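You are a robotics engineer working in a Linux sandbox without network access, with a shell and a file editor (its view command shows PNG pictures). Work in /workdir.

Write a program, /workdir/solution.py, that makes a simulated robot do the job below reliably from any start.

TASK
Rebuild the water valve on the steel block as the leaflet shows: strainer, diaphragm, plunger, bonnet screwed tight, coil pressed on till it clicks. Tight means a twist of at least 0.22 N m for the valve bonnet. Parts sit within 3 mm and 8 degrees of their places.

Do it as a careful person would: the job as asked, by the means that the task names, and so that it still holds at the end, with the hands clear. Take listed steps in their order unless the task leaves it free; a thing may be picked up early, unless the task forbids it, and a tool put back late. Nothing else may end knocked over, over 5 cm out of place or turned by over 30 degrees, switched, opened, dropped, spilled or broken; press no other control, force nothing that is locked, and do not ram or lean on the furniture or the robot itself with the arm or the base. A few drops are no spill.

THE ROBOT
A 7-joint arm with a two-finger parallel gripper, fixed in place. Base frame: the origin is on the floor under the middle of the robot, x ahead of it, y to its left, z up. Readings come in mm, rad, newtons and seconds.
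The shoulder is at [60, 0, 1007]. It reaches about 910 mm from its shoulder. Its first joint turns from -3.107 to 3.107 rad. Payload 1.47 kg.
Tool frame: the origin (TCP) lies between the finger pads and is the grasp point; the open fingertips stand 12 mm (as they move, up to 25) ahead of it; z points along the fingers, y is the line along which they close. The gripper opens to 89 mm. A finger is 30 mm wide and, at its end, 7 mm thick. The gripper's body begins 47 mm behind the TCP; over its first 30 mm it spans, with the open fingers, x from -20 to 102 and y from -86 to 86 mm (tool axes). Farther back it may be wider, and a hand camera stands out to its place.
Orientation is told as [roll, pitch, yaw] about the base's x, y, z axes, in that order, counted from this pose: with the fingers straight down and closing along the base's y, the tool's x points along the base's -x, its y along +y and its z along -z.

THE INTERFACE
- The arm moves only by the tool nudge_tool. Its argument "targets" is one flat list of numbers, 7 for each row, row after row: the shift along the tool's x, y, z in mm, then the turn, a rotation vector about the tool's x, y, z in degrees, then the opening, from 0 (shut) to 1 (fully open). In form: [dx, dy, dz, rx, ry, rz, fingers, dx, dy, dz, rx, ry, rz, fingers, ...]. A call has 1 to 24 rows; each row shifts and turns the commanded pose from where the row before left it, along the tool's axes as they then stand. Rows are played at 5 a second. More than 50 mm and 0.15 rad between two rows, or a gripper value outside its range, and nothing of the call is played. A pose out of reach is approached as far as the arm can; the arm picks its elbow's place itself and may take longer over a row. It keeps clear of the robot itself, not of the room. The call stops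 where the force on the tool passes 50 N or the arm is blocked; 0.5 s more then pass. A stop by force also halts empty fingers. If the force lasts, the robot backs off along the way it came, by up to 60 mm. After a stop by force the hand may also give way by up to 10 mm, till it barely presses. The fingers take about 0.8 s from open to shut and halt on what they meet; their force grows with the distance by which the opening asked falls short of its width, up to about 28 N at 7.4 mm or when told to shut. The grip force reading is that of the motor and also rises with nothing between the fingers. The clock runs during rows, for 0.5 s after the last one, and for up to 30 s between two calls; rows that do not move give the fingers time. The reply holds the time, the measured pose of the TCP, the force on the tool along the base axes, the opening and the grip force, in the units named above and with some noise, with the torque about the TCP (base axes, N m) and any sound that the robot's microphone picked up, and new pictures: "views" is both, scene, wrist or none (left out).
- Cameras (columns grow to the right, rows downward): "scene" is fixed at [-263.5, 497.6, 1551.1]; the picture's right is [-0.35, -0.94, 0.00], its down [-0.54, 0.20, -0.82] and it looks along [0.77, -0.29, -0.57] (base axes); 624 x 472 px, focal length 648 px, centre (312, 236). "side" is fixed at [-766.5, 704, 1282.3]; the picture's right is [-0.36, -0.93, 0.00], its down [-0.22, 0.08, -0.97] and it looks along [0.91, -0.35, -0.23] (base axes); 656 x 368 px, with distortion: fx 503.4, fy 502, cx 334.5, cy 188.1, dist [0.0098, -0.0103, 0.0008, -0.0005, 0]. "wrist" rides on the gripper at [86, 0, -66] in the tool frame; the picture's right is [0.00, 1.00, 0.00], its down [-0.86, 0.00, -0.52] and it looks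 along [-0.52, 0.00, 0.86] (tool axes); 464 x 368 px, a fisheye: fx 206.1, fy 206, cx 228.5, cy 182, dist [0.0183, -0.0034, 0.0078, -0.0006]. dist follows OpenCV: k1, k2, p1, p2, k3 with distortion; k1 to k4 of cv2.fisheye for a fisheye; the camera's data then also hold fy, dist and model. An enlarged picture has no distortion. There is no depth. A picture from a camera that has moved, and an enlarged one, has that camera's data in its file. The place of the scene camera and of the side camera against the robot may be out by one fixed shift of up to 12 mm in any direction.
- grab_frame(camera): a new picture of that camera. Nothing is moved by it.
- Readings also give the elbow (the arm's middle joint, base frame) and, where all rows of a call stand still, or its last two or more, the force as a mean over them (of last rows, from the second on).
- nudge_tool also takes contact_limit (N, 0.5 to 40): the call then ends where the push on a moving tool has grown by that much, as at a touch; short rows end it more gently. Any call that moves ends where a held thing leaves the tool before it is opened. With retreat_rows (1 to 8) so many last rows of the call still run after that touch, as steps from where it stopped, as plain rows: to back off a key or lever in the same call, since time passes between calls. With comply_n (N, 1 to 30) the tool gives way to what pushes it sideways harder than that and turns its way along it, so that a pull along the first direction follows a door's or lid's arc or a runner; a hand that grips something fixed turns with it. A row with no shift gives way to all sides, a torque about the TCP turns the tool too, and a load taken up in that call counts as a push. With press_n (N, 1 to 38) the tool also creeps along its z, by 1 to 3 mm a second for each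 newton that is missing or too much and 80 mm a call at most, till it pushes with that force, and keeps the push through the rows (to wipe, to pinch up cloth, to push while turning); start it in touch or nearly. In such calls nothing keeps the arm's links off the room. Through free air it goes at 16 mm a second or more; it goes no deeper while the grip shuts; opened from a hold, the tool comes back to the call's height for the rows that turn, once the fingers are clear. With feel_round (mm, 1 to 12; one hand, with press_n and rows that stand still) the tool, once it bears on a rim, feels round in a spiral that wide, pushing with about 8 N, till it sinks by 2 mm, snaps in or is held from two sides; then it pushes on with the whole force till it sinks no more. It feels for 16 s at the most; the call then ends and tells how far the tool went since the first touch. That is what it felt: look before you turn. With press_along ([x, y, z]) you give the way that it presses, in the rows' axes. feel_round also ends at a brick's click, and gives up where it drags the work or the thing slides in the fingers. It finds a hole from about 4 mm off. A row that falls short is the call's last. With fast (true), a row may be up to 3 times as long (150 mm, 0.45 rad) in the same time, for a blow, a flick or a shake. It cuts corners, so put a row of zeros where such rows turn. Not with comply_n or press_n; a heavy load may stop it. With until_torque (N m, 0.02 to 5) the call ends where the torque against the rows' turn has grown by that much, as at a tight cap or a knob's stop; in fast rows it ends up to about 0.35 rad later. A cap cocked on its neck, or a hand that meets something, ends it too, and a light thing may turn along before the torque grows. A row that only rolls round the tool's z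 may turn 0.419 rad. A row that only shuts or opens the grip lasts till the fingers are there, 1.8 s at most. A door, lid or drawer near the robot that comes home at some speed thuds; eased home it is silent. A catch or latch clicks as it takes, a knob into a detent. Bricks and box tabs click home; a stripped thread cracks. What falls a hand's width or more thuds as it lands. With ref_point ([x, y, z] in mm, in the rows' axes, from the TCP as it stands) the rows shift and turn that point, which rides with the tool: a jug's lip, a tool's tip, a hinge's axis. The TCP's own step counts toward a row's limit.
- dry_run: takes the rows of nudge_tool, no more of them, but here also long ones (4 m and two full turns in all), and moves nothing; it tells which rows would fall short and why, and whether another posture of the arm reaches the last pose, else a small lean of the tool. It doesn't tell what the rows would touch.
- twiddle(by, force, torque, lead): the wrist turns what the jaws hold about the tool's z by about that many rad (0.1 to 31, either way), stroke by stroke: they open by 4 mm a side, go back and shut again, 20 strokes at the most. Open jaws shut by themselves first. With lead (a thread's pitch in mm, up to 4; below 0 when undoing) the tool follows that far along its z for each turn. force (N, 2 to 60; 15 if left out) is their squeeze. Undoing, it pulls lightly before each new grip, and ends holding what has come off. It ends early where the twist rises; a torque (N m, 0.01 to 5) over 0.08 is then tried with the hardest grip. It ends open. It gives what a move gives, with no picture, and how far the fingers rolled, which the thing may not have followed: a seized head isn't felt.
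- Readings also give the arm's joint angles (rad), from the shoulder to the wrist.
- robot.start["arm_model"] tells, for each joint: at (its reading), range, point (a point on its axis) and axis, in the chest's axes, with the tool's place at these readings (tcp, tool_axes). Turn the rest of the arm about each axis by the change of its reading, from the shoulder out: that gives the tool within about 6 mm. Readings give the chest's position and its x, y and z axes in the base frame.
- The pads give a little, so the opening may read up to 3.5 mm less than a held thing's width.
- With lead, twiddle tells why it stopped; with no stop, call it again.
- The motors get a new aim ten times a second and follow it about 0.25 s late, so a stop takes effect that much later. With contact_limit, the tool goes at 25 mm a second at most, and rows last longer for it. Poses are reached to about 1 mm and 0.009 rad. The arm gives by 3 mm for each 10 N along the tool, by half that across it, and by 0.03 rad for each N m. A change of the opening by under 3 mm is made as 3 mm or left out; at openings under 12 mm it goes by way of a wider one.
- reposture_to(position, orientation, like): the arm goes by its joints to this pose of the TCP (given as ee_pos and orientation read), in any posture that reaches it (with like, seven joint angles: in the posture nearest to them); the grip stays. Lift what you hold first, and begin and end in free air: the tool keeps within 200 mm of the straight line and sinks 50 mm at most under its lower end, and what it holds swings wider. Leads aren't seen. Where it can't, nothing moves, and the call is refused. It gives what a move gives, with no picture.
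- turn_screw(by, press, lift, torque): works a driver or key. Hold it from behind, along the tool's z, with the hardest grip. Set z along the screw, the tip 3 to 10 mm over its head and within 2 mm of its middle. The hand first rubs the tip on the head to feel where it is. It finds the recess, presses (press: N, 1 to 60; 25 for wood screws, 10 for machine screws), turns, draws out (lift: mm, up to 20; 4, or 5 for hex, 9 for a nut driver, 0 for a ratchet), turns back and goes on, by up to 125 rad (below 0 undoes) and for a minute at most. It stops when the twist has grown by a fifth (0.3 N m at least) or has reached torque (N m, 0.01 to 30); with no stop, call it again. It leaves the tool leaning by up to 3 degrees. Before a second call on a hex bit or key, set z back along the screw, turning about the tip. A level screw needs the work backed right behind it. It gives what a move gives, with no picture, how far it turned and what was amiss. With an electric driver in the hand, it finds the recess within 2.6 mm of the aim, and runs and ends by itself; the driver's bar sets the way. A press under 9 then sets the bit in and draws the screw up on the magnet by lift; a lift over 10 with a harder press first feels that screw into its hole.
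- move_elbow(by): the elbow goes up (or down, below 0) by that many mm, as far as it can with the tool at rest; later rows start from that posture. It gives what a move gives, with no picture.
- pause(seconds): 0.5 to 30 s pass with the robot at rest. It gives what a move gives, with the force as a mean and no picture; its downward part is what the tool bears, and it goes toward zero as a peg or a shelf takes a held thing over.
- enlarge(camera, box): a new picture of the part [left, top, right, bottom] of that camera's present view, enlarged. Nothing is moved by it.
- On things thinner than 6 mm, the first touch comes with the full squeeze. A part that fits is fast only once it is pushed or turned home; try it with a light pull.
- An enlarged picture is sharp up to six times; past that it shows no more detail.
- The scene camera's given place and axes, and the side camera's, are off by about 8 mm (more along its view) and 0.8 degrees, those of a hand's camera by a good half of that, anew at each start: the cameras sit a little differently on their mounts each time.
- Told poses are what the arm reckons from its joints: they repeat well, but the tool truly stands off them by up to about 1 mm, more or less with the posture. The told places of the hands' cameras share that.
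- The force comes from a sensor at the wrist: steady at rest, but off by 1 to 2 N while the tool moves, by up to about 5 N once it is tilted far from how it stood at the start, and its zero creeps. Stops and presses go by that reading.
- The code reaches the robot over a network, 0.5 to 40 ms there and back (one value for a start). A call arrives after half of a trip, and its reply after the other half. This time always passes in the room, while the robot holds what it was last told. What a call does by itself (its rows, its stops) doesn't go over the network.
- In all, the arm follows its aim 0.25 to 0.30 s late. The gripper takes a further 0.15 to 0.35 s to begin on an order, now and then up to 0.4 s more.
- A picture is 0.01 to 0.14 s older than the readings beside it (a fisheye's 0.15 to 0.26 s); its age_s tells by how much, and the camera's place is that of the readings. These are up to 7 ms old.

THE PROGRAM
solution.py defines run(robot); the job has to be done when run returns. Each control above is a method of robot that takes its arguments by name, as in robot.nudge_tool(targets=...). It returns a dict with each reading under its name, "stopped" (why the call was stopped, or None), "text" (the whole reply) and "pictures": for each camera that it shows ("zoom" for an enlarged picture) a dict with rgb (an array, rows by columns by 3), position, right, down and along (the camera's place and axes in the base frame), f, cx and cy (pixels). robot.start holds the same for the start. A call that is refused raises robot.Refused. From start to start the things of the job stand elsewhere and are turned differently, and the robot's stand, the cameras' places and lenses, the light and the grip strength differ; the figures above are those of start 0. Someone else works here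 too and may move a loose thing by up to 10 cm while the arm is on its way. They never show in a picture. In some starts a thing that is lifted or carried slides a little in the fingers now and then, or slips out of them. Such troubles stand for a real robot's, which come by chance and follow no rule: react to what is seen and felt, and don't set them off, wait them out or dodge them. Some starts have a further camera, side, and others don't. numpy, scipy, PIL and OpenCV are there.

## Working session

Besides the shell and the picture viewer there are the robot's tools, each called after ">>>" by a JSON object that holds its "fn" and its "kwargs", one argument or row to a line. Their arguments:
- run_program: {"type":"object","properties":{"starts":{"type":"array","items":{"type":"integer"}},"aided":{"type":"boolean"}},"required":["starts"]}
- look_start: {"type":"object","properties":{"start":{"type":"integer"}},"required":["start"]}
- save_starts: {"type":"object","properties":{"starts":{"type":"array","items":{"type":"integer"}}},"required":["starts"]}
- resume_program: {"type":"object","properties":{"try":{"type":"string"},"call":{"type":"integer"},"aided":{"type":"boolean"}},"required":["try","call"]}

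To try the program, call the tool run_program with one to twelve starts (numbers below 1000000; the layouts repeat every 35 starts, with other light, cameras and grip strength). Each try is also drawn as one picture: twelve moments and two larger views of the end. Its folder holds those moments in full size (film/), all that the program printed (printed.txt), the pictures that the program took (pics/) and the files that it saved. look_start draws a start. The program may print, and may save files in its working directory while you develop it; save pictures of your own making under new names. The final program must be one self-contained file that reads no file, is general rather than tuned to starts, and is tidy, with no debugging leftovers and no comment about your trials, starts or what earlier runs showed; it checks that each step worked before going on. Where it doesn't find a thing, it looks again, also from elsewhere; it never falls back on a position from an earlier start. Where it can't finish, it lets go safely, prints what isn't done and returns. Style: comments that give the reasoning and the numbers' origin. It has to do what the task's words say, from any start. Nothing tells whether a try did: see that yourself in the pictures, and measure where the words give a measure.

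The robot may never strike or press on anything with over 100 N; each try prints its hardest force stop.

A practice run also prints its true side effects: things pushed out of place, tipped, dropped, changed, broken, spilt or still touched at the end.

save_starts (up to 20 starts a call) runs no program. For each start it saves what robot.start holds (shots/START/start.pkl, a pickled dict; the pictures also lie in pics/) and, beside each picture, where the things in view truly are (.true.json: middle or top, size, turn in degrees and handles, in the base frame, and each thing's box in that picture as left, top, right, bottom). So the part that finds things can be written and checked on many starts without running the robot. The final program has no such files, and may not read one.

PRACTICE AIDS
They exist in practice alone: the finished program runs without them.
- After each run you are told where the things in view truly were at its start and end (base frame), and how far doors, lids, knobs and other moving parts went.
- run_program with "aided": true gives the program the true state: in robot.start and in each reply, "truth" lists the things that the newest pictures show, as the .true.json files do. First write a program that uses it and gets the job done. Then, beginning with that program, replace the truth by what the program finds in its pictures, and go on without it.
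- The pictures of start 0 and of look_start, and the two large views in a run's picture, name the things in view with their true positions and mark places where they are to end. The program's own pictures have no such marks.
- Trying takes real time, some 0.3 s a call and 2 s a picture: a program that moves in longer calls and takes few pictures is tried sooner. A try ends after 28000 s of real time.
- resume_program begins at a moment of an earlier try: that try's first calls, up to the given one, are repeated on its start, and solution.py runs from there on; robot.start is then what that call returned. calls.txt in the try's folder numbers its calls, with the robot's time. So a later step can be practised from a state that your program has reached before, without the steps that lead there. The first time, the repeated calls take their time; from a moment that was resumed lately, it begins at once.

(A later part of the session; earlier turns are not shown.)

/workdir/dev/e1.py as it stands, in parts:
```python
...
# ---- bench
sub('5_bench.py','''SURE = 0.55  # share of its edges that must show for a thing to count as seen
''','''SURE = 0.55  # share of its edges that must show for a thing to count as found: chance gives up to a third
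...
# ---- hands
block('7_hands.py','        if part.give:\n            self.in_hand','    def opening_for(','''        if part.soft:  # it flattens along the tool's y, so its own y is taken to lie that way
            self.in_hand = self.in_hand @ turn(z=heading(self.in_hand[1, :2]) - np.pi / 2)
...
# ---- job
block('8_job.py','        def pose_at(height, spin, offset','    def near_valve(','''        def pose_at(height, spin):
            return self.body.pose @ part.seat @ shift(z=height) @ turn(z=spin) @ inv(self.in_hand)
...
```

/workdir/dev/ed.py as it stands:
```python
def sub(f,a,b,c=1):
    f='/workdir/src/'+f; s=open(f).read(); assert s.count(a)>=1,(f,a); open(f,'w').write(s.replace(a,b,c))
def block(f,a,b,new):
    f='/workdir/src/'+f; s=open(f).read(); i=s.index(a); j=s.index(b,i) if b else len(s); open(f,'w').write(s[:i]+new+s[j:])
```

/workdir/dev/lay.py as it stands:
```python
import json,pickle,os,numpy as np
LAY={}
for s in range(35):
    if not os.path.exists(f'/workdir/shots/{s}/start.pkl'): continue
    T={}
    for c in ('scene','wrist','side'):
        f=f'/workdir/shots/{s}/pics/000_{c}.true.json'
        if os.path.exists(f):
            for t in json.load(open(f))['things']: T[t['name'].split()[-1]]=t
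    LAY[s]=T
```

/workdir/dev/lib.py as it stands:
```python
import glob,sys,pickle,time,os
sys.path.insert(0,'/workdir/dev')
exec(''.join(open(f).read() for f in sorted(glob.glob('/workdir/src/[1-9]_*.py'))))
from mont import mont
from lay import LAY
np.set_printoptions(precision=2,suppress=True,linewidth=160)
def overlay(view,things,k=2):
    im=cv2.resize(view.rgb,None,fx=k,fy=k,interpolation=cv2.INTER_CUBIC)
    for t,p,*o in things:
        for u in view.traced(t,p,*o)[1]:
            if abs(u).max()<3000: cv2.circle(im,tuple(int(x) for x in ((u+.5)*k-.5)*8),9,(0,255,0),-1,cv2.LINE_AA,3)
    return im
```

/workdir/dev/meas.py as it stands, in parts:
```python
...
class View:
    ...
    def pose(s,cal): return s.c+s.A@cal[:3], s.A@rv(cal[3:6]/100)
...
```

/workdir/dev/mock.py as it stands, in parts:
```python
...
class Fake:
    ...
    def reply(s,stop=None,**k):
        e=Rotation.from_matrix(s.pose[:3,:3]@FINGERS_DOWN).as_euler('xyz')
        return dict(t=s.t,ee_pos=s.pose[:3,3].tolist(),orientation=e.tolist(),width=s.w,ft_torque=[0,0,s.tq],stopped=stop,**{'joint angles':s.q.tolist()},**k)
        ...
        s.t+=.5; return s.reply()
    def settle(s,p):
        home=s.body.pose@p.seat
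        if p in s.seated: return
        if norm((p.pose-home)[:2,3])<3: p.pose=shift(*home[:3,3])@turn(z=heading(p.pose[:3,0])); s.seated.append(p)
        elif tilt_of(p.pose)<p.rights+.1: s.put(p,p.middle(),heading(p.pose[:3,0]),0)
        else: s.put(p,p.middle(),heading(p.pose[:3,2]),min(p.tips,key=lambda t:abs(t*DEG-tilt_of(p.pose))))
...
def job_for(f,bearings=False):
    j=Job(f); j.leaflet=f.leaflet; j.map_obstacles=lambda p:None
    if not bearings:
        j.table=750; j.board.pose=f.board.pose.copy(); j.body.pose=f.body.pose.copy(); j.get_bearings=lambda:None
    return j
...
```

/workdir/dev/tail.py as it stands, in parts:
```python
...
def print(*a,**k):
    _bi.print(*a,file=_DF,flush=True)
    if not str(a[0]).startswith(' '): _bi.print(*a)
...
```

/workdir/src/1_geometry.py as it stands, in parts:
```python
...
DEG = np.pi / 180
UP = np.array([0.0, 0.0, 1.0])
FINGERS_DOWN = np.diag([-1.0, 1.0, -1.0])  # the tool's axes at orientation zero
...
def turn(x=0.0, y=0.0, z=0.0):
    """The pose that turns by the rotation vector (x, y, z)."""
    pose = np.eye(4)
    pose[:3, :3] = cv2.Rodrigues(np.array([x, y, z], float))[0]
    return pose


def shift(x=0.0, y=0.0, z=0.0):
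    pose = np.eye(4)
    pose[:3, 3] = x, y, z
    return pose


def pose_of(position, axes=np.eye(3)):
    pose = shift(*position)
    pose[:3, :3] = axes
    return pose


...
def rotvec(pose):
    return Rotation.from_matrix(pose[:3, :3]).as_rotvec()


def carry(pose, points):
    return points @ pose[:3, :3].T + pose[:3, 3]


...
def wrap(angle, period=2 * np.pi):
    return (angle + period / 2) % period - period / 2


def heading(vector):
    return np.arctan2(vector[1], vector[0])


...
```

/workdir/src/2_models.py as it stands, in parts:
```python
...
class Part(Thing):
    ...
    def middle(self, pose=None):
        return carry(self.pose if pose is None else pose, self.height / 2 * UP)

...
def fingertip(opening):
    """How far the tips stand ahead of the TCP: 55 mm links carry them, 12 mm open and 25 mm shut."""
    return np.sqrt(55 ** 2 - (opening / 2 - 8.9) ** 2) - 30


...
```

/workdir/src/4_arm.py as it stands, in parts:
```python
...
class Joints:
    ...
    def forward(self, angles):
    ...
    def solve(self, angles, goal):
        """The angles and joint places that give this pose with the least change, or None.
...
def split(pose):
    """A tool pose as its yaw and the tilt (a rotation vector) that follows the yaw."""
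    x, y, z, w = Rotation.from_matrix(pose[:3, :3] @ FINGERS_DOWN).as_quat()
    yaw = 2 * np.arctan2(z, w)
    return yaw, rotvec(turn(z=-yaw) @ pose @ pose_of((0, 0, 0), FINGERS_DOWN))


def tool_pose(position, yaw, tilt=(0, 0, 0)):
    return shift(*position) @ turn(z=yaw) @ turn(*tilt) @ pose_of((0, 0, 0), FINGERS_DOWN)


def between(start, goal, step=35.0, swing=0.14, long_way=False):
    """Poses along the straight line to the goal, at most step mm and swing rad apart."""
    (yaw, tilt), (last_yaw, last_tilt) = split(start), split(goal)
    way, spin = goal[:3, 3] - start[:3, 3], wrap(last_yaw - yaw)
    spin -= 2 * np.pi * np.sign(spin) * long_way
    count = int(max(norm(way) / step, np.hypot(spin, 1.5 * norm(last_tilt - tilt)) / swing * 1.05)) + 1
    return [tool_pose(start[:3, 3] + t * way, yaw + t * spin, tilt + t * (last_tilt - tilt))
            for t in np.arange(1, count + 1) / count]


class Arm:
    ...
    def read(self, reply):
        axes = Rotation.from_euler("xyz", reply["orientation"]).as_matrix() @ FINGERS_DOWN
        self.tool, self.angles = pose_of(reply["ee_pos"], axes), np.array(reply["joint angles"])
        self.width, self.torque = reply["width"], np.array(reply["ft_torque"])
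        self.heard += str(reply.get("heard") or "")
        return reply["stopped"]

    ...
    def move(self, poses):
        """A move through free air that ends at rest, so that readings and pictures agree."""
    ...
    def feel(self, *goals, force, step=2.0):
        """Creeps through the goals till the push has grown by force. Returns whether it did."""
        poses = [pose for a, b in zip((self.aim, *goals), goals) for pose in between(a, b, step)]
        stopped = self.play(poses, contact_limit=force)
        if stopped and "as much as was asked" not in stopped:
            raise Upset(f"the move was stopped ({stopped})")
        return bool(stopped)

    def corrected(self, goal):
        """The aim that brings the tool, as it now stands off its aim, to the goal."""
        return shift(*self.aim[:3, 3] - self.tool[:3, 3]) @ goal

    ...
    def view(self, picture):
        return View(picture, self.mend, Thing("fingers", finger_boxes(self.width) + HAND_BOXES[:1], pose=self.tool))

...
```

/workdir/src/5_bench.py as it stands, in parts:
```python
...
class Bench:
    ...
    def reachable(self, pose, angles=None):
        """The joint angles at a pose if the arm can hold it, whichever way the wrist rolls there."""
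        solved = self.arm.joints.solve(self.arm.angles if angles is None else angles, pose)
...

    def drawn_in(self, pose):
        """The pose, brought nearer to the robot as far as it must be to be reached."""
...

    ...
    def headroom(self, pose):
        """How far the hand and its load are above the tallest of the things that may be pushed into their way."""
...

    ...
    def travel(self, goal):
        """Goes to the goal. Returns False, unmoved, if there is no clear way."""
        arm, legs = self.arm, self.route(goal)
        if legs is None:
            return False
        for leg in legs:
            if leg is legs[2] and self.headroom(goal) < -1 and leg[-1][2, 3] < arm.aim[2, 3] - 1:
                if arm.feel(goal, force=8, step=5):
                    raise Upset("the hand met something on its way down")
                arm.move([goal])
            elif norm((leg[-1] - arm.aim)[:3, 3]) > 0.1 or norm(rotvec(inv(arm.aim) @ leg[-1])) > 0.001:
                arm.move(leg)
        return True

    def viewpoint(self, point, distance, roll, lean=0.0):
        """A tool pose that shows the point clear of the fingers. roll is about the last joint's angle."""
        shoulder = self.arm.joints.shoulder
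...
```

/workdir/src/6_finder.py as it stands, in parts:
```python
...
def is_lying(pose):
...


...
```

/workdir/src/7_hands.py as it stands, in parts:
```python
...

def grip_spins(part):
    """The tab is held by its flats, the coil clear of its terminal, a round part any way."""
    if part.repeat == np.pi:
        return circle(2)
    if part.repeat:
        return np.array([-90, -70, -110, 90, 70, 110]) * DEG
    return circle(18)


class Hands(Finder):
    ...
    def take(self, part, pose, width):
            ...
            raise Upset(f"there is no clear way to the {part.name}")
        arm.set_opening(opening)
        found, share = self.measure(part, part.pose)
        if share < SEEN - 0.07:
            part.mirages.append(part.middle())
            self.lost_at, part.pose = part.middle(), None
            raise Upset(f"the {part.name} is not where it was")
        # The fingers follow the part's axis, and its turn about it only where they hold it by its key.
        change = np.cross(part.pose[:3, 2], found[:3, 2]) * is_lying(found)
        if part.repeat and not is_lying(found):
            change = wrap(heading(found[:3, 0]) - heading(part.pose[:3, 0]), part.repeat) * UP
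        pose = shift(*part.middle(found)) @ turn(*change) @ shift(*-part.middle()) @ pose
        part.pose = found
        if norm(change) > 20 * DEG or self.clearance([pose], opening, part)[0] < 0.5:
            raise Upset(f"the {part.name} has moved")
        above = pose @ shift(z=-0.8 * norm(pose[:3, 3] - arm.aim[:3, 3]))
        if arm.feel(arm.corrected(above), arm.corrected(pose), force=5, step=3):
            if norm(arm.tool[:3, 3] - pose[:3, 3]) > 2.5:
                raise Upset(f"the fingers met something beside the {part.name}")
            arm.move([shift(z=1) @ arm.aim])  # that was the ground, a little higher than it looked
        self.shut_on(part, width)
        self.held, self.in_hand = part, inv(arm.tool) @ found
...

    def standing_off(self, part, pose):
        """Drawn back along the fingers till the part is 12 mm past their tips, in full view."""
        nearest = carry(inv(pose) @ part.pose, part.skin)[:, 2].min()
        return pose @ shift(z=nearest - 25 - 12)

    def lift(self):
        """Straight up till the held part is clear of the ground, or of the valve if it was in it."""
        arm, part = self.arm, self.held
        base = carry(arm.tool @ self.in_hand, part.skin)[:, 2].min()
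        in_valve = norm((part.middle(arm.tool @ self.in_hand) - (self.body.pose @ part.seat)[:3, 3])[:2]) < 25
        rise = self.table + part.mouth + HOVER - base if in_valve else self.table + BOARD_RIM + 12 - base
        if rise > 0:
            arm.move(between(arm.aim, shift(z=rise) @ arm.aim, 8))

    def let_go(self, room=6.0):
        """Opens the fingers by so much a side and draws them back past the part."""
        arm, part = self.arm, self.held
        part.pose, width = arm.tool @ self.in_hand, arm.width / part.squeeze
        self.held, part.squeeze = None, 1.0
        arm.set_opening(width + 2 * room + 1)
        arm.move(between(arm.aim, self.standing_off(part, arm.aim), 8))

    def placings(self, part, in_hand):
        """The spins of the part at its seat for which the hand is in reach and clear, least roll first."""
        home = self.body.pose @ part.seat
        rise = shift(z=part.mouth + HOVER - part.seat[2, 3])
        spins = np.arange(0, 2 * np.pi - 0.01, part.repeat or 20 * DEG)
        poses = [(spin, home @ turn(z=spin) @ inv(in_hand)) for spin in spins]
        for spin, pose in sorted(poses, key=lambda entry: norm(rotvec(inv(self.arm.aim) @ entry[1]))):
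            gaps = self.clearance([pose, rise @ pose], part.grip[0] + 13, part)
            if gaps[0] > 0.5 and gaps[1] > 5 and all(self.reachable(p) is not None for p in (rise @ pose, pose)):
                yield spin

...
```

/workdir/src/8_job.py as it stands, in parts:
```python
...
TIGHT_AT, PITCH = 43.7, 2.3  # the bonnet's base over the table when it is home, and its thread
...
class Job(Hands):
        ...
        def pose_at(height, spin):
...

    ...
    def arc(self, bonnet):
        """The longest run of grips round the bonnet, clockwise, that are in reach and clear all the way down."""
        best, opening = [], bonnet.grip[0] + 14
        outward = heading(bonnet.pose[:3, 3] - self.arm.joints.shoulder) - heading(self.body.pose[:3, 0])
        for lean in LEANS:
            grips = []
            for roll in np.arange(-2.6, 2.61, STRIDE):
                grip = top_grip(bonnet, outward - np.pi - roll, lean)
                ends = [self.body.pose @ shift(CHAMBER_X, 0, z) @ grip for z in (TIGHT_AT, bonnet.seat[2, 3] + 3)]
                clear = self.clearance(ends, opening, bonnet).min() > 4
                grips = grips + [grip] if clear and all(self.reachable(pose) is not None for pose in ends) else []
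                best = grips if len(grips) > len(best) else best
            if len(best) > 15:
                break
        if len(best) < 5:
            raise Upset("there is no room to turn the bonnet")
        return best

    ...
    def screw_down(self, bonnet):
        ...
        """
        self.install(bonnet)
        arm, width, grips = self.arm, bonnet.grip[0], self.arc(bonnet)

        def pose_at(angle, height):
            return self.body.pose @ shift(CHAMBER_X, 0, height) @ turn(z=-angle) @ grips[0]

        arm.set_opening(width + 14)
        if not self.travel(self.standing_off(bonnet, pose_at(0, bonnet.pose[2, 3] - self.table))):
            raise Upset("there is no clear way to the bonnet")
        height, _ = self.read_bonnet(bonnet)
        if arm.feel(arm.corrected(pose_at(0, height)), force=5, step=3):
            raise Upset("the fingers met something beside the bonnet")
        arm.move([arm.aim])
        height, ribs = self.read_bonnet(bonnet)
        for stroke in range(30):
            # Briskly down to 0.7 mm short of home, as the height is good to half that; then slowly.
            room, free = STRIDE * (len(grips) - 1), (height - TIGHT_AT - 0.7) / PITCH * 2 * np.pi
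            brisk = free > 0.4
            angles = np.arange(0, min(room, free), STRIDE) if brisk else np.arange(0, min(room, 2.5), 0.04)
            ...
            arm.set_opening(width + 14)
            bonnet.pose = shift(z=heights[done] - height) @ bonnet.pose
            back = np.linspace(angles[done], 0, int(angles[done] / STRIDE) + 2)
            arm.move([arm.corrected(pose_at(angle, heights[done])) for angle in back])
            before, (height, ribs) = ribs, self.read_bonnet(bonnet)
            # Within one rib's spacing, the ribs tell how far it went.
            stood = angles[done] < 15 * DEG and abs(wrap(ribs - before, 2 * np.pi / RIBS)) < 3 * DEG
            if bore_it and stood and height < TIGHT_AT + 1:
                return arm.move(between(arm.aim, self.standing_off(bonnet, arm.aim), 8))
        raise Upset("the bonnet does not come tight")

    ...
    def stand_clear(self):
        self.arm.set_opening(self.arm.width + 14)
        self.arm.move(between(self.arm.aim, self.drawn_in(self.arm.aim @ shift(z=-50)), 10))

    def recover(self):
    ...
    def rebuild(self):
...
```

```bash
cd /workdir/dev; python3 - <<'E'
from ed import *
sub('4_arm.py','''    """A tool pose as its yaw and the tilt (a rotation vector) that follows the yaw."""''','''    """A tool pose as its yaw and the tilt (a rotation vector in the base's axes) that follows the yaw."""''')
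sub('4_arm.py','rotvec(turn(z=-yaw) @ pose @ pose_of((0, 0, 0), FINGERS_DOWN))','rotvec(pose @ inv(tool_pose((0, 0, 0), yaw)))')
sub('4_arm.py','shift(*position) @ turn(z=yaw) @ turn(*tilt) @ pose_of','shift(*position) @ turn(*tilt) @ turn(z=yaw) @ pose_of')
sub('4_arm.py','''    count = int(max(norm(way) / step, np.hypot(spin, 1.5 * norm(last_tilt - tilt)) / swing * 1.05)) + 1
''','''    count = int(max(norm(way) / step, (abs(spin) + norm(last_tilt - tilt)) / swing)) + 1
''')
sub('4_arm.py','''    def corrected(self, goal):''','''    def raise_elbow(self):
        """Loops of the hand let the elbow drift sideways, and joints 1 and 3 towards their ends."""
        if abs(self.angles[2]) > 0.45 and abs(self.angles[1]) > 0.25:
            with suppress(self.robot.Refused):
                self.read(self.robot.move_elbow(by=150))
            self.move([self.aim])

    def back_off(self, distance):
        """Draws the hand back along the fingers, as far of the distance as the arm reaches."""
        poses = between(self.aim, self.aim @ shift(z=-distance), 6)
        self.move([self.aim] + [pose for pose in poses if self.joints.solve(self.angles, pose)])

    def corrected(self, goal):''')
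sub('5_bench.py','''                arm.move(leg)
        return True
''','''                arm.move(leg)
        if self.headroom(goal) > 0 and not self.held:
            arm.raise_elbow()
        return True
''')
block('7_hands.py','    def standing_off(','    def lift(','''    def standing_off(self, part, pose):
        return pose @ shift(z=-stand_off(part, inv(pose) @ part.pose))

''')
sub('7_hands.py','''def grip_spins(part):''','''def stand_off(part, in_hand):
    """How far the hand draws back from a grip to have the part 12 mm past its fingertips, in full view."""
    return fingertip(0) + 12 - carry(in_hand, part.skin)[:, 2].min()


def grip_spins(part):''')
sub('7_hands.py','        arm.move(between(arm.aim, self.standing_off(part, arm.aim), 8))\n','        arm.back_off(stand_off(part, self.in_hand))\n')
sub('7_hands.py','''            if gaps[0] > 0.5 and gaps[1] > 5 and all(self.reachable(p) is not None for p in (rise @ pose, pose)):
''','''            stops = rise @ pose, pose, pose @ shift(z=-min(stand_off(part, in_hand), 30))
            if gaps[0] > 0.5 and gaps[1] > 5 and all(self.reachable(stop) is not None for stop in stops):
''')
sub('7_hands.py','''        pose = shift(*part.middle(found)) @ turn(*change) @ shift(*-part.middle()) @ pose
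''','''        pose = shift(*part.middle(found)[:2]) @ turn(*change) @ shift(*-part.middle()[:2]) @ pose
''')
sub('7_hands.py','''        change = np.cross(part.pose[:3, 2], found[:3, 2]) * is_lying(found)
        if part.repeat and not is_lying(found):
            change = wrap(heading(found[:3, 0]) - heading(part.pose[:3, 0]), part.repeat) * UP
''','''        change = wrap(heading(found[:3, 2]) - heading(part.pose[:3, 2])) if is_lying(found) else 0.0
        if part.repeat and not is_lying(found):
            change = wrap(heading(found[:3, 0]) - heading(part.pose[:3, 0]), part.repeat)
''')
sub('7_hands.py','turn(*change)','turn(z=change)')
sub('7_hands.py','if norm(change) > 20 * DEG','if abs(change) > 20 * DEG')
sub('8_job.py','''        if not self.travel(self.standing_off(bonnet, pose_at(0, bonnet.pose[2, 3] - self.table))):
''','''        if not self.travel(self.drawn_in(self.standing_off(bonnet, pose_at(0, bonnet.pose[2, 3] - self.table)))):
''')
sub('8_job.py','''        if arm.feel(arm.corrected(pose_at(0, height)), force=5, step=3):''','''        if arm.feel(*[arm.corrected(pose_at(0, height + z)) for z in (14, 0)], force=5, step=3):''')
sub('8_job.py','(TIGHT_AT, bonnet.seat[2, 3] + 3)]','(TIGHT_AT, bonnet.seat[2, 3] + 14)]')
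sub('8_job.py','return arm.move(between(arm.aim, self.standing_off(bonnet, arm.aim), 8))','return arm.back_off(stand_off(bonnet, inv(grips[0])))')
sub('8_job.py','''        self.arm.move(between(self.arm.aim, self.drawn_in(self.arm.aim @ shift(z=-50)), 10))
''','''        self.arm.back_off(50)
        self.arm.raise_elbow()
''')
s=open('mock.py').read()
s=s.replace("    def settle(s,p):","""    def move_elbow(s,by):
        for _ in range(60):
            tool,pts,ax=s.j.forward(s.q); J=np.c_[np.cross(ax,tool[:3,3]-pts),250*ax].T; n=np.linalg.svd(J)[2][-1]
            c=[s.j.solve(s.q+k*.05*n,s.pose) for k in (1,-1)]; c=[x for x in c if x and x[1][3][2]>pts[3][2]+.02]
            if not c: break
            s.q=max(c,key=lambda x:x[1][3][2])[0]
        return s.reply()
    def settle(s,p):""")
open('mock.py','w').write(s)
E
(timeout 560 python3 -u mock.py 3 13 18 26 27 28 32 > /tmp/m1.txt 2>&1 &) ; timeout 560 python3 -u mock.py 34 33 25 30 9 31 10 > /tmp/m2.txt 2>&1; sleep 25; cat /tmp/m1.txt /tmp/m2.txt | uniq -c | cut -c1-120
```

```text
      1 3 done 395.79999999998904 195 45.17676877975464 ['strainer', 'diaphragm', 'plunger', 'bonnet', 'coil']
      1 13 done 361.1999999999904 178 35.24384903907776 ['strainer', 'diaphragm', 'plunger', 'bonnet', 'coil']
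      1 18 done 338.89999999999145 164 30.561582326889038 ['strainer', 'diaphragm', 'plunger', 'bonnet', 'coil']
      4 FAKE: joint limit [ 0.44  0.75 -0.05  0.99 -3.11 -1.41  0.67]
      7 fit the bonnet: there is no clear view of the bonnet
      1 26 gave up 7 attempts to fit the bonnet failed
      1 27 done 325.799999999992 161 32.243948459625244 ['strainer', 'diaphragm', 'plunger', 'bonnet', 'coil']
      7 fit the strainer: there is no room to take the toppled strainer
      1 28 gave up 7 attempts to fit the strainer failed
      1 fit the strainer: there is no room to take the strainer
      1 fit the strainer: the strainer has moved
      1 32 done 388.49999999998937 189 36.087042808532715 ['strainer', 'diaphragm', 'plunger', 'bonnet', 'coil']
      1 34 done 385.69999999998953 191 40.658400774002075 ['strainer', 'diaphragm', 'plunger', 'bonnet', 'coil']
      1 33 done 373.29999999998995 181 39.995168685913086 ['strainer', 'diaphragm', 'plunger', 'bonnet', 'coil']
      1 25 done 364.4999999999902 174 41.05702805519104 ['strainer', 'diaphragm', 'plunger', 'bonnet', 'coil']
      1 30 done 338.2999999999915 166 32.80885434150696 ['strainer', 'diaphragm', 'plunger', 'bonnet', 'coil']
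      1 9 done 319.2999999999922 158 32.525105714797974 ['strainer', 'diaphragm', 'plunger', 'bonnet', 'coil']
      1 31 done 339.5999999999914 162 31.455397129058838 ['strainer', 'diaphragm', 'plunger', 'bonnet', 'coil']
      1 10 done 320.6999999999922 159 28.525328159332275 ['strainer', 'diaphragm', 'plunger', 'bonnet', 'coil']
```

```bash
cd /workdir/dev; pgrep -fa mock.py; grep -n "raise_elbow\|def back_off\|def stand_off" ../src/*.py | cut -c1-110; python3 -c "
from lay import LAY
for n in (26,28,32):
    print(n,{k:(t['centre'],t['yaw'],t['tilt'],t['size']) for k,t in LAY[n].items() if k in ('strainer','leaflet','body','board','bonnet')})"; grep -h map_obstacles ../runs/021_*/printed.txt | awk 'NR%2==0' | cut -c1-170
```

```text
../src/4_arm.py:118:    def raise_elbow(self):
../src/4_arm.py:125:    def back_off(self, distance):
../src/5_bench.py:118:            arm.raise_elbow()
../src/7_hands.py:15:def stand_off(part, in_hand):
../src/8_job.py:207:        self.arm.raise_elbow()
26 {'body': ([684.0, 205.0, 778.0], 91.0, 0, [170.0, 110.0, 56.0]), 'strainer': ([500.0, 323.0, 759.0], 176.0, 90, [18.0, 18.0, 27.0]), 'bonnet': ([491.0, 193.0, 781.0], 31.0, 90, [46.0, 46.0, 56.0]), 'board': ([490.0, 221.0, 757.0], 174.0, 0, [200.0, 140.0, 14.0])}
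28 {'body': ([691.0, 311.0, 778.0], -82.0, 0, [170.0, 110.0, 56.0]), 'strainer': ([475.0, 149.0, 759.0], 20.0, 90, [18.0, 18.0, 27.0]), 'bonnet': ([533.0, 250.0, 786.0], -178.0, 0, [46.0, 46.0, 56.0]), 'board': ([487.0, 277.0, 757.0], -178.0, 0, [200.0, 140.0, 14.0]), 'leaflet': ([704.0, 38.0, 883.0], -179.0, 0, [420.0, 193.0, 265.0])}
32 {'body': ([651.0, 178.0, 778.0], 180.0, 0, [170.0, 110.0, 56.0]), 'strainer': ([414.0, 78.0, 759.0], -4.0, 90, [18.0, 18.0, 27.0]), 'bonnet': ([495.0, 161.0, 786.0], -179.0, 0, [46.0, 46.0, 56.0]), 'leaflet': ([631.0, -76.0, 883.0], -176.0, 0, [420.0, 193.0, 265.0]), 'board': ([449.0, 188.0, 757.0], -179.0, 0, [200.0, 140.0, 14.0])}
  [41s pic 11 cpu 0.0] map_obstacles [689.21 -52.7  750.  ] y-178.7 t71.3 w421 clutter 0 TRUE [699.0, -126.0, 883.0] y-176.0 t0
  [42s pic 11 cpu 0.0] map_obstacles [785.61 232.48 750.  ] y-90.5 t60.4 w420 clutter 0 TRUE [875.0, 277.0, 883.0] y-87.0 t0
  [41s pic 11 cpu 0.0] map_obstacles [693.12 100.36 754.53] y-174.8 t60.4 w420 clutter 0 TRUE [693.0, -10.0, 883.0] y179.0 t0
  [45s pic 12 cpu 0.0] map_obstacles [747.59 120.87 751.14] y169.7 t61.1 w452 clutter 0 TRUE [717.0, 40.0, 883.0] y170.0 t0
  [40s pic 11 cpu 0.0] map_obstacles [744.25 137.53 749.47] y176.4 t60.1 w420 clutter 0 TRUE [746.0, 44.0, 883.0] y178.0 t0
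  [42s pic 11 cpu 0.0] map_obstacles [703.74  15.66 749.59] y-174.7 t58.9 w441 clutter 0 TRUE [710.0, -85.0, 883.0] y-174.0 t0
  [41s pic 11 cpu 0.0] map_obstacles [647.27  97.73 749.82] y171.6 t58.9 w420 clutter 0 TRUE [638.0, -6.0, 883.0] y171.0 t0
  [41s pic 11 cpu 0.0] map_obstacles [628.45  94.33 749.54] y-176.0 t60.4 w420 clutter 0 TRUE [648.0, -2.0, 883.0] y-175.0 t0
```

```bash
cd /workdir/dev; cat > m5.py <<'E'
exec(open('mock.py').read().split("if __name__")[0])
n=int(sys.argv[1]); f=Fake(n); j=job_for(f,True)
j.read_bonnet=(lambda rb:lambda b:(rb(b)[0],0.))(j.read_bonnet)
tv=j.travel
def travel(g):
    r=tv(g); print(sys._getframe(1).f_code.co_name,r,f.q.round(1),(split(g)[1]/DEG).round()); return r
j.travel=travel
ATTEMPTS=1
try: j.rebuild()
except GiveUp as e: print(e)
E
timeout 200 python3 m5.py 26 2>&1 | tail -22 | cut -c1-110
```

```text
seated True [ 0.3  0.9 -0.   0.9  0.   1.4 -2.6] [ 0.  0. -0.]
seated True [ 0.5  0.3 -0.2  2.   0.3  0.4 -1.5] [  8. -24.   0.]
survey_from True [ 0.6  0.1 -0.2  2.   0.   1.1 -1.6] [0. 0. 0.]
take True [ 0.7  0.8 -0.3  1.4  0.1  1.5 -0.2] [-15.  26.  -0.]
put_down True [ 2.6 -0.8 -2.3  2.8  0.  -1.2 -0.6] [ 30. -52.   0.]
survey_from False [ 2.6 -0.8 -2.3  2.9 -0.  -1.2 -0.6] [0. 0. 0.]
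survey_from False [ 2.6 -0.8 -2.3  2.9 -0.  -1.2 -0.6] [0. 0. 0.]
FAKE: joint limit [ 0.44  0.75 -0.05  0.99 -3.11 -1.41  0.67]
FAKE: joint limit [ 0.44  0.75 -0.05  0.99 -3.11 -1.41  0.67]
FAKE: joint limit [ 0.44  0.75 -0.05  0.99 -3.11 -1.41  0.67]
survey_from True [ 0.4  0.7 -0.   1.  -3.1 -1.4  0.7] [0. 0. 0.]
FAKE: joint limit [ 0.44  0.75 -0.05  0.99 -3.11 -1.41  0.67]
take True [ 0.2  0.6 -0.1  1.6 -2.6 -1.   1.1] [24.  4.  0.]
<genexpr> True [ 0.5  1.  -0.5  0.8 -2.5 -1.   2.6] [ 12. -21.  -0.]
seated False [ 0.5  0.9 -0.5  1.1 -2.5 -0.9  2.5] [ 0.  0. -0.]
seated False [ 0.5  0.9 -0.5  1.1 -2.5 -0.9  2.5] [ 0.  0. -0.]
seated True [ 0.4  0.9 -0.2  0.8 -3.  -1.4  3.1] [0. 0. 0.]
seated False [ 0.4  0.9 -0.2  0.8 -3.  -1.4  3.1] [  8. -24.  -0.]
seated False [ 0.4  0.9 -0.2  0.8 -3.  -1.4  3.1] [  8. -24.   0.]
seated False [ 0.4  0.9 -0.2  0.8 -3.  -1.4  3.1] [  8. -24.  -0.]
fit the bonnet: there is no clear view of the bonnet
1 attempts to fit the bonnet failed
```

```bash
cd /workdir; ls; ls dev; wc -l src/*; cat build.sh; cat src/1_geometry.py src/2_models.py
```

```text
build.sh
dev
pics
runs
shots
solution.py
src
start0
tab.py
v
base.py
body.json
e1.py
ed.py
exp1.py
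lay.py
lib.py
m1.py
m2.py
m3.py
m4.py
m5.py
meas.py
mock.py
mont.py
show.py
sol_dbg_021.py
t1.py
t10.py
t11.py
t12.py
t2.py
t3.py
t4.py
t5.py
t6.py
t7.py
t8.py
t9.py
tail.py
tail2.py
  214 src/1_geometry.py
  138 src/2_models.py
  274 src/3_vision.py
  153 src/4_arm.py
  270 src/5_bench.py
  210 src/6_finder.py
  202 src/7_hands.py
  267 src/8_job.py
 1728 total
#!/bin/bash
cd /workdir; python3 - "$@" <<'P'
import glob,sys
fs=sorted(glob.glob('src/[1-9]_*.py'))
if 'dbg' in sys.argv: fs+=['dev/tail.py','dev/tail2.py']
open('solution.py','w').write('\n\n\n'.join(open(f).read().strip('\n') for f in fs)+'\n')
P
python3 -c "import solution" 
"""Rebuilds the water valve: strainer, diaphragm, plunger, bonnet and coil.

Every thing is a small model made of tubes and boxes. It is found by searching
pictures for the model's edges and measured by fitting those edges. The same
models keep the hand and the arm clear of everything that is not being handled.

Lengths are in mm, angles in rad, forces in N. A pose is a 4 x 4 matrix, in the
base frame unless its name says otherwise.
"""
from contextlib import suppress
from functools import partial
from itertools import product

import cv2
import numpy as np
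from numpy.linalg import inv, norm
from scipy.spatial import cKDTree
from scipy.spatial.transform import Rotation

DEG = np.pi / 180
UP = np.array([0.0, 0.0, 1.0])
FINGERS_DOWN = np.diag([-1.0, 1.0, -1.0])  # the tool's axes at orientation zero


class GiveUp(Exception):
    """The job cannot be finished; the message says why."""


class Upset(Exception):
    """A step went wrong in a way that a fresh look and another go may mend."""


# ---------------------------------------------------------------- poses

def turn(x=0.0, y=0.0, z=0.0):
    """The pose that turns by the rotation vector (x, y, z)."""
    pose = np.eye(4)
    pose[:3, :3] = cv2.Rodrigues(np.array([x, y, z], float))[0]
    return pose


def shift(x=0.0, y=0.0, z=0.0):
    pose = np.eye(4)
    pose[:3, 3] = x, y, z
    return pose


def pose_of(position, axes=np.eye(3)):
    pose = shift(*position)
    pose[:3, :3] = axes
    return pose


def nudged(six):
    """The pose made of a shift (first three) and a rotation vector (last three)."""
    return shift(*six[:3]) @ turn(*six[3:])


def rotvec(pose):
    return Rotation.from_matrix(pose[:3, :3]).as_rotvec()


def carry(pose, points):
    return points @ pose[:3, :3].T + pose[:3, 3]


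def unit(vectors):
    return vectors / np.maximum(norm(vectors, axis=-1, keepdims=True), 1e-9)


def wrap(angle, period=2 * np.pi):
    return (angle + period / 2) % period - period / 2


def heading(vector):
    return np.arctan2(vector[1], vector[0])


def tilt_of(pose):
    """How far the pose's z axis stands from upright."""
    return np.arccos(np.clip(pose[2, 2], -1, 1))


def circle(count):
    return np.arange(count) * 2 * np.pi / count


def grid(reach, step):
    """Level offsets on a square grid that covers +-reach."""
    ticks = np.arange(-reach + step / 2, reach, step)
    return np.array([(x, y, 0.0) for x in ticks for y in ticks])


# ---------------------------------------------------------------- solids

SKIN = 0.25  # a line of sight that grazes a solid by less than this still passes


def slab_span(start, way, low, high):
    """The stretch of start + t * way that lies between low and high."""
    way = np.where(np.abs(way) < 1e-9, 1e-9, way)
    a, b = (low - start) / way, (high - start) / way
    return np.minimum(a, b), np.maximum(a, b)


class Box:
    def __init__(self, xs, ys, zs):
        self.low, self.high = np.sort(np.array([xs, ys, zs], float), axis=1).T

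    def hides(self, points, ways):
        first, last = slab_span(points, ways, self.low + SKIN, self.high - SKIN)
        return np.maximum(first.max(1), 0) < np.minimum(last.min(1), 1)

    def distance(self, points):
        out = np.maximum(self.low - points, points - self.high)
        return norm(np.maximum(out, 0), axis=-1) + np.minimum(out.max(-1), 0)

    def surface(self, step):
        ticks = [np.linspace(a, b, int((b - a) / step) + 2) for a, b in zip(self.low, self.high)]
        points = np.stack(np.meshgrid(*ticks), -1).reshape(-1, 3)
        return points[self.distance(points) > -1e-6]


class Tube:
    """An upright cylinder about (x, 0), hollow if it has a bore."""

    def __init__(self, radius, zs, bore=0.0, x=0.0):
        self.radius, self.zs, self.bore, self.axis = radius, zs, bore, np.array([x, 0.0])

    def span_within(self, radius, points, ways):
        off, ways = points[:, :2] - self.axis, ways[:, :2]
        square = (ways ** 2).sum(1) + 1e-9
        nearest = -(off * ways).sum(1) / square
        half = np.sqrt(np.maximum(nearest ** 2 - ((off ** 2).sum(1) - radius ** 2) / square, 0))
        return nearest - half, nearest + half

    def hides(self, points, ways):
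        first, last = slab_span(points[:, 2], ways[:, 2], self.zs[0] + SKIN, self.zs[1] - SKIN)
        enters, leaves = self.span_within(self.radius - SKIN, points, ways)
        first, last = np.maximum(np.maximum(first, enters), 0), np.minimum(np.minimum(last, leaves), 1)
        if not self.bore:
            return first < last
        enters, leaves = self.span_within(self.bore + SKIN, points, ways)
        return (first < last) & ((first < enters) | (last > leaves))

    def distance(self, points):
        aside = norm(points[..., :2] - self.axis, axis=-1) - self.radius
        along = np.maximum(self.zs[0] - points[..., 2], points[..., 2] - self.zs[1])
        return np.hypot(np.maximum(aside, 0), np.maximum(along, 0)) + np.minimum(np.maximum(aside, along), 0)

    def surface(self, step):
        heights = np.linspace(*self.zs, int((self.zs[1] - self.zs[0]) / step) + 2)
        return np.vstack([ring(self.radius, z, self.axis[0], step)[:, :3] for z in heights])


# An edge is a table of samples: three columns for a point, three for the edge's direction there.

def ring(radius, z, x=0.0, step=2.0):
    angles = circle(max(16, int(2 * np.pi * radius / step)))
    cos, sin = np.cos(angles), np.sin(angles)
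    return np.c_[x + radius * cos, radius * sin, z + 0 * cos, -sin, cos, 0 * cos]


def line(a, b, step=2.0):
    a, b = np.array(a, float), np.array(b, float)
    count = max(2, int(norm(b - a) / step))
    along = (np.arange(count) + 1.0) / (count + 1)  # corners are left out: they have no direction
    return np.c_[a + along[:, None] * (b - a), np.tile(unit(b - a), (count, 1))]


def rectangle(xs, ys, z, step=2.0):
    corners = [(xs[0], ys[0], z), (xs[1], ys[0], z), (xs[1], ys[1], z), (xs[0], ys[1], z)]
    return np.vstack([line(corners[i - 1], corners[i], step) for i in range(4)])


def box_edges(xs, ys, zs):
    posts = [line((x, y, zs[0]), (x, y, zs[1])) for x in xs for y in ys]
    return np.vstack(posts + [rectangle(xs, ys, z) for z in zs])


class Thing:
    """Solids and their visible edges, in the thing's own frame, and where it is (None: not known)."""

    def __init__(self, name, solids, edges=(), walls=(), pose=None):
        self.name, self.solids, self.walls, self.pose = name, solids, walls, pose
        self.edges = np.vstack([np.zeros((0, 6)), *edges])
        self.squeeze = 1.0  # a soft thing is narrower along its y while it is held

    def hides(self, points, eye, pose=None):
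        back = inv(self.pose if pose is None else pose)
        points = carry(back, points)
        ways = carry(back, eye) - points
        return np.any([solid.hides(points, ways) for solid in self.solids], axis=0)

    def distance(self, points):
        points = carry(inv(self.pose), points)
        return np.min([solid.distance(points) for solid in self.solids], axis=0)

    def outline(self, pose, eye, others=()):
        """The edge samples that show from eye, with the two sides of each round wall."""
        own_eye = carry(inv(pose), eye)
        edges = [self.edges]
        for radius, low, high in self.walls:
            spread = np.arccos(min(1.0, radius / max(norm(own_eye[:2]), 1e-6)))
            for angle in heading(own_eye) + spread, heading(own_eye) - spread:
                x, y = radius * np.cos(angle), radius * np.sin(angle)
                edges.append(line((x, y, low), (x, y, high)))
        edges = np.vstack(edges)
        edges = edges[~self.hides(carry(pose, edges[:, :3]), eye, pose)] * np.tile([1, self.squeeze, 1], 2)
        for other in others:
            edges = edges[~other.hides(carry(pose, edges[:, :3]), eye)]
        return edges


# ---------------------------------------------------------------- the things
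# Sizes are the parts' own, measured in close pictures to about 0.2 mm.

INLET_X, CHAMBER_X = -42.0, 20.0
BOARD_SIZE, BOARD_FLOOR, BOARD_RIM = (200.0, 140.0), 8.0, 14.0


def valve_body():
    """Origin under the middle of the steel block, x towards the outlet, the label at -y."""
    solids = [Box((-85, 85), (-55, 55), (0, 13)), Box((-56, 56), (-28, 28), (13, 15.7)),
              Box((INLET_X, CHAMBER_X), (-10, 10), (15, 36)), Box((CHAMBER_X, 66), (-6, 6), (24, 36)),
              Tube(18, (15, 44), x=CHAMBER_X), Tube(18, (44, 53), 14.3, CHAMBER_X),
              Tube(13, (15, 42), x=INLET_X), Tube(13, (42, 55), 9.5, INLET_X)]
    edges = [rectangle((-85, 85), (-55, 55), 12.8, 6), rectangle((-42, 42), (-48, -34), 14.2, 4),
             rectangle((-55.9, 55.9), (-27.9, 27.9), 15.7, 5),
             ring(18, 53.2, CHAMBER_X), ring(14.3, 52.7, CHAMBER_X), ring(3.9, 44, CHAMBER_X),
             ring(13, 56, INLET_X), ring(9.5, 54.75, INLET_X), ring(5.9, 42.1, INLET_X)]
    return Thing("valve body", solids, edges)


def parts_board():
    xs, ys = [(-side / 2, side / 2) for side in BOARD_SIZE]
    rims = [Box((x, x - 4 * np.sign(x)), ys, (0, BOARD_RIM)) for x in xs]
    rims += [Box(xs, (y, y - 4 * np.sign(y)), (0, BOARD_RIM)) for y in ys]
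    return Thing("board", [Box(xs, ys, (0, BOARD_FLOOR))] + rims)


class Part(Thing):
    """A valve part. Its origin is the middle of its base and z is its axis.

    seat     its origin in the body's frame when it has been put in
    mouth    the height in that frame at which its base can first meet the valve
    rim      the lowest height in that frame at which its base can be caught on a rim
    grip     from above: (width held, fingertips' height over the base, place on the pads along tool x)
    waists   from the side: (width held, from, to along the axis)
    tips     the angles from upright, in degrees, at which it can also come to rest
    rights   the lean, in degrees, from which it safely rocks upright: well short of its tipping point
    key      the edges that show its turn about z, and repeat the turn after which it looks the same
    soft     whether it flattens in the grip (to a little over half its width) and springs back
    """

    def __init__(self, name, solids, edges, walls, seat, mouth, rim, grip, waists, tips, rights,
                 colour=None, key=(), repeat=0.0, soft=False):
        super().__init__(name, solids, [*edges, *key], walls)
        self.seat, self.mouth, self.rim, self.grip, self.waists = shift(*seat), mouth, rim, grip, waists
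        self.tips, self.rights, self.colour, self.soft = tips, rights * DEG, colour, soft
        self.key, self.repeat = Thing("key", solids, key), repeat
        self.skin = np.vstack([solid.surface(4.0) for solid in solids])
        self.height = self.skin[:, 2].max()
        self.size = norm(self.skin - self.height / 2 * UP, axis=1).max()
        self.mirages = []  # places where it seemed to be, but a closer look said no

    def middle(self, pose=None):
        return carry(self.pose if pose is None else pose, self.height / 2 * UP)

    def spins(self, degrees):
        return [turn(z=spin) for spin in np.arange(0, self.repeat or 1e-3, degrees * DEG)]

    def resting(self, pose):
        """The pose moved so that the part's middle is over the origin and it touches the ground there."""
        return shift(*-self.middle(pose)[:2], -carry(pose, self.skin)[:, 2].min()) @ pose

    def stances(self, tip):
        """The ways to rest on level ground with the axis tipped by so many degrees."""
        lying = 0 < tip < 180
        return [self.resting(turn(z=yaw) @ turn(y=tip * DEG) @ spin)
                for yaw in circle(24 if lying else 1) for spin in self.spins(60 if lying else 20)]


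def valve_parts():
    """In the leaflet's order. Tab along the body, terminal away from the label: both are yaw 0."""
    tab = (-7.4, 7.4), (-1.95, 1.95), (12.9, 26.4)
    terminal = (-8.9, 8.9), (13, 21.9), (8.1, 23.8)
    pins = [line((x, 22, 18.4), (x, 28, 18.4), 1.5) for x in (-5.4, -4.6, 4.6, 5.4)]
    strainer = Part(
        "strainer", [Tube(9.1, (0, 12.9)), Box(*tab)],
        [ring(9.1, z) for z in (1.15, 2.8, 10.7, 12.9)], [(9.1, 1, 12.9)],
        seat=(INLET_X, 0, 42), mouth=56, rim=51, grip=(3.9, 16.5, 5), waists=[(18.2, 1, 12.9)],
        tips=(90,), rights=24, colour="blue", key=[box_edges(*tab)], repeat=np.pi)
    diaphragm = Part(
        "diaphragm", [Tube(14, (0, 3.2)), Tube(8, (3, 12.5)), Tube(8, (12.5, 19.5), 5.6)],
        [ring(14, 3), ring(8, 4.1), ring(8, 20.1), ring(5.55, 18.9)], [(8, 4.1, 20)],
        seat=(CHAMBER_X, 0, 44), mouth=54, rim=51, grip=(16, 12.5, 4), waists=[(16, 4, 20), (28, 0, 3.2)],
        tips=(110, 180), rights=48, colour="black", soft=True)
    plunger = Part(
        "plunger", [Tube(5, (0, 26.8)), Tube(3.8, (26, 28))],
        [ring(5, z, step=1.5) for z in (0.8, 12.8, 14.4, 26.8)] + [ring(3.8, 28, step=1.5)], [(5, 1, 26.8)],
        seat=(CHAMBER_X, 0, 57), mouth=64, rim=63, grip=(10, 13, 5), waists=[(10, 1, 26.8)],
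        tips=(90,), rights=10)
    bonnet = Part(
        "bonnet", [Tube(22.7, (0, 19), 19), Tube(22.7, (12, 19)), Tube(13, (19, 23)), Tube(7.5, (23, 54.5)),
                   Tube(5.9, (54, 56))],
        [ring(23, 0.3), ring(23, 19.1), ring(13, 23.1), ring(13, 20.1), ring(7.5, 23.1), ring(7.5, 54.5),
         ring(5.9, 56)], [(23, 0.5, 19), (7.5, 23, 54.5)],
        seat=(CHAMBER_X, 0, 51), mouth=86, rim=54, grip=(46, 8, 0), waists=[(15, 24, 54.5)],
        tips=(90, 113), rights=20)
    coil = Part(
        "coil", [Tube(16, (0, 27.2), 8), Box(*terminal)],
        [ring(16, z) for z in (2.85, 25.15, 27.15)] + [ring(8, 28), ring(8, 0)], [(16, 1, 27)],
        seat=(CHAMBER_X, 0, 67.8), mouth=100, rim=75, grip=(32, 9, 0), waists=[(32, 1, 27)],
        tips=(90, 180), rights=28, colour="red", key=[box_edges(*terminal), *pins], repeat=2 * np.pi)
    return [strainer, diaphragm, plunger, bonnet, coil]


FULL_OPENING = 88.7
EMPTY = 1.2  # shut fingers with nothing between them read less than this
PAD_HALF = 15.0
CAMERA_AT = np.array([86.0, 0.0, -66.0])


def fingertip(opening):
    """How far the tips stand ahead of the TCP: 55 mm links carry them, 12 mm open and 25 mm shut."""
    return np.sqrt(55 ** 2 - (opening / 2 - 8.9) ** 2) - 30


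def finger_boxes(opening):
    """Each finger's pad, its backing, and the link that rises outward from it."""
    boxes, tip = [], fingertip(opening)
    for side in -1, 1:
        for half, inner, outer, front, back in ((PAD_HALF, 0, 7, 0, 40), (8, 7, 13.5, 9, 50),
                                                (14, 0, 22, 40, 75), (6, 20, 36, 48, 95), (6, 36, 51, 57, 100)):
            ys = side * (opening / 2 + inner), side * (opening / 2 + outer)
            boxes.append(Box((-half, half), ys, (tip - back, tip - front)))
    return boxes


# The gripper's body and flange, the box on its back, the camera and the camera's strut.
HAND_BOXES = [Box((-26, 26), (-52, 52), (-85, -47)), Box((-38, 38), (-53, 53), (-200, -85)),
              Box((-56, -30), (-17, 17), (-120, -83)), Box((74, 108), (-13, 13), (-99, -66)),
              Box((38, 76), (-7, 7), (-128, -90))]
HAND_SKIN = np.vstack([box.surface(22.0) for box in HAND_BOXES])


def hand_skin(opening):
    return np.vstack([HAND_SKIN] + [box.surface(7.0 if i % 5 < 2 else 14.0)
                                    for i, box in enumerate(finger_boxes(opening))])
```

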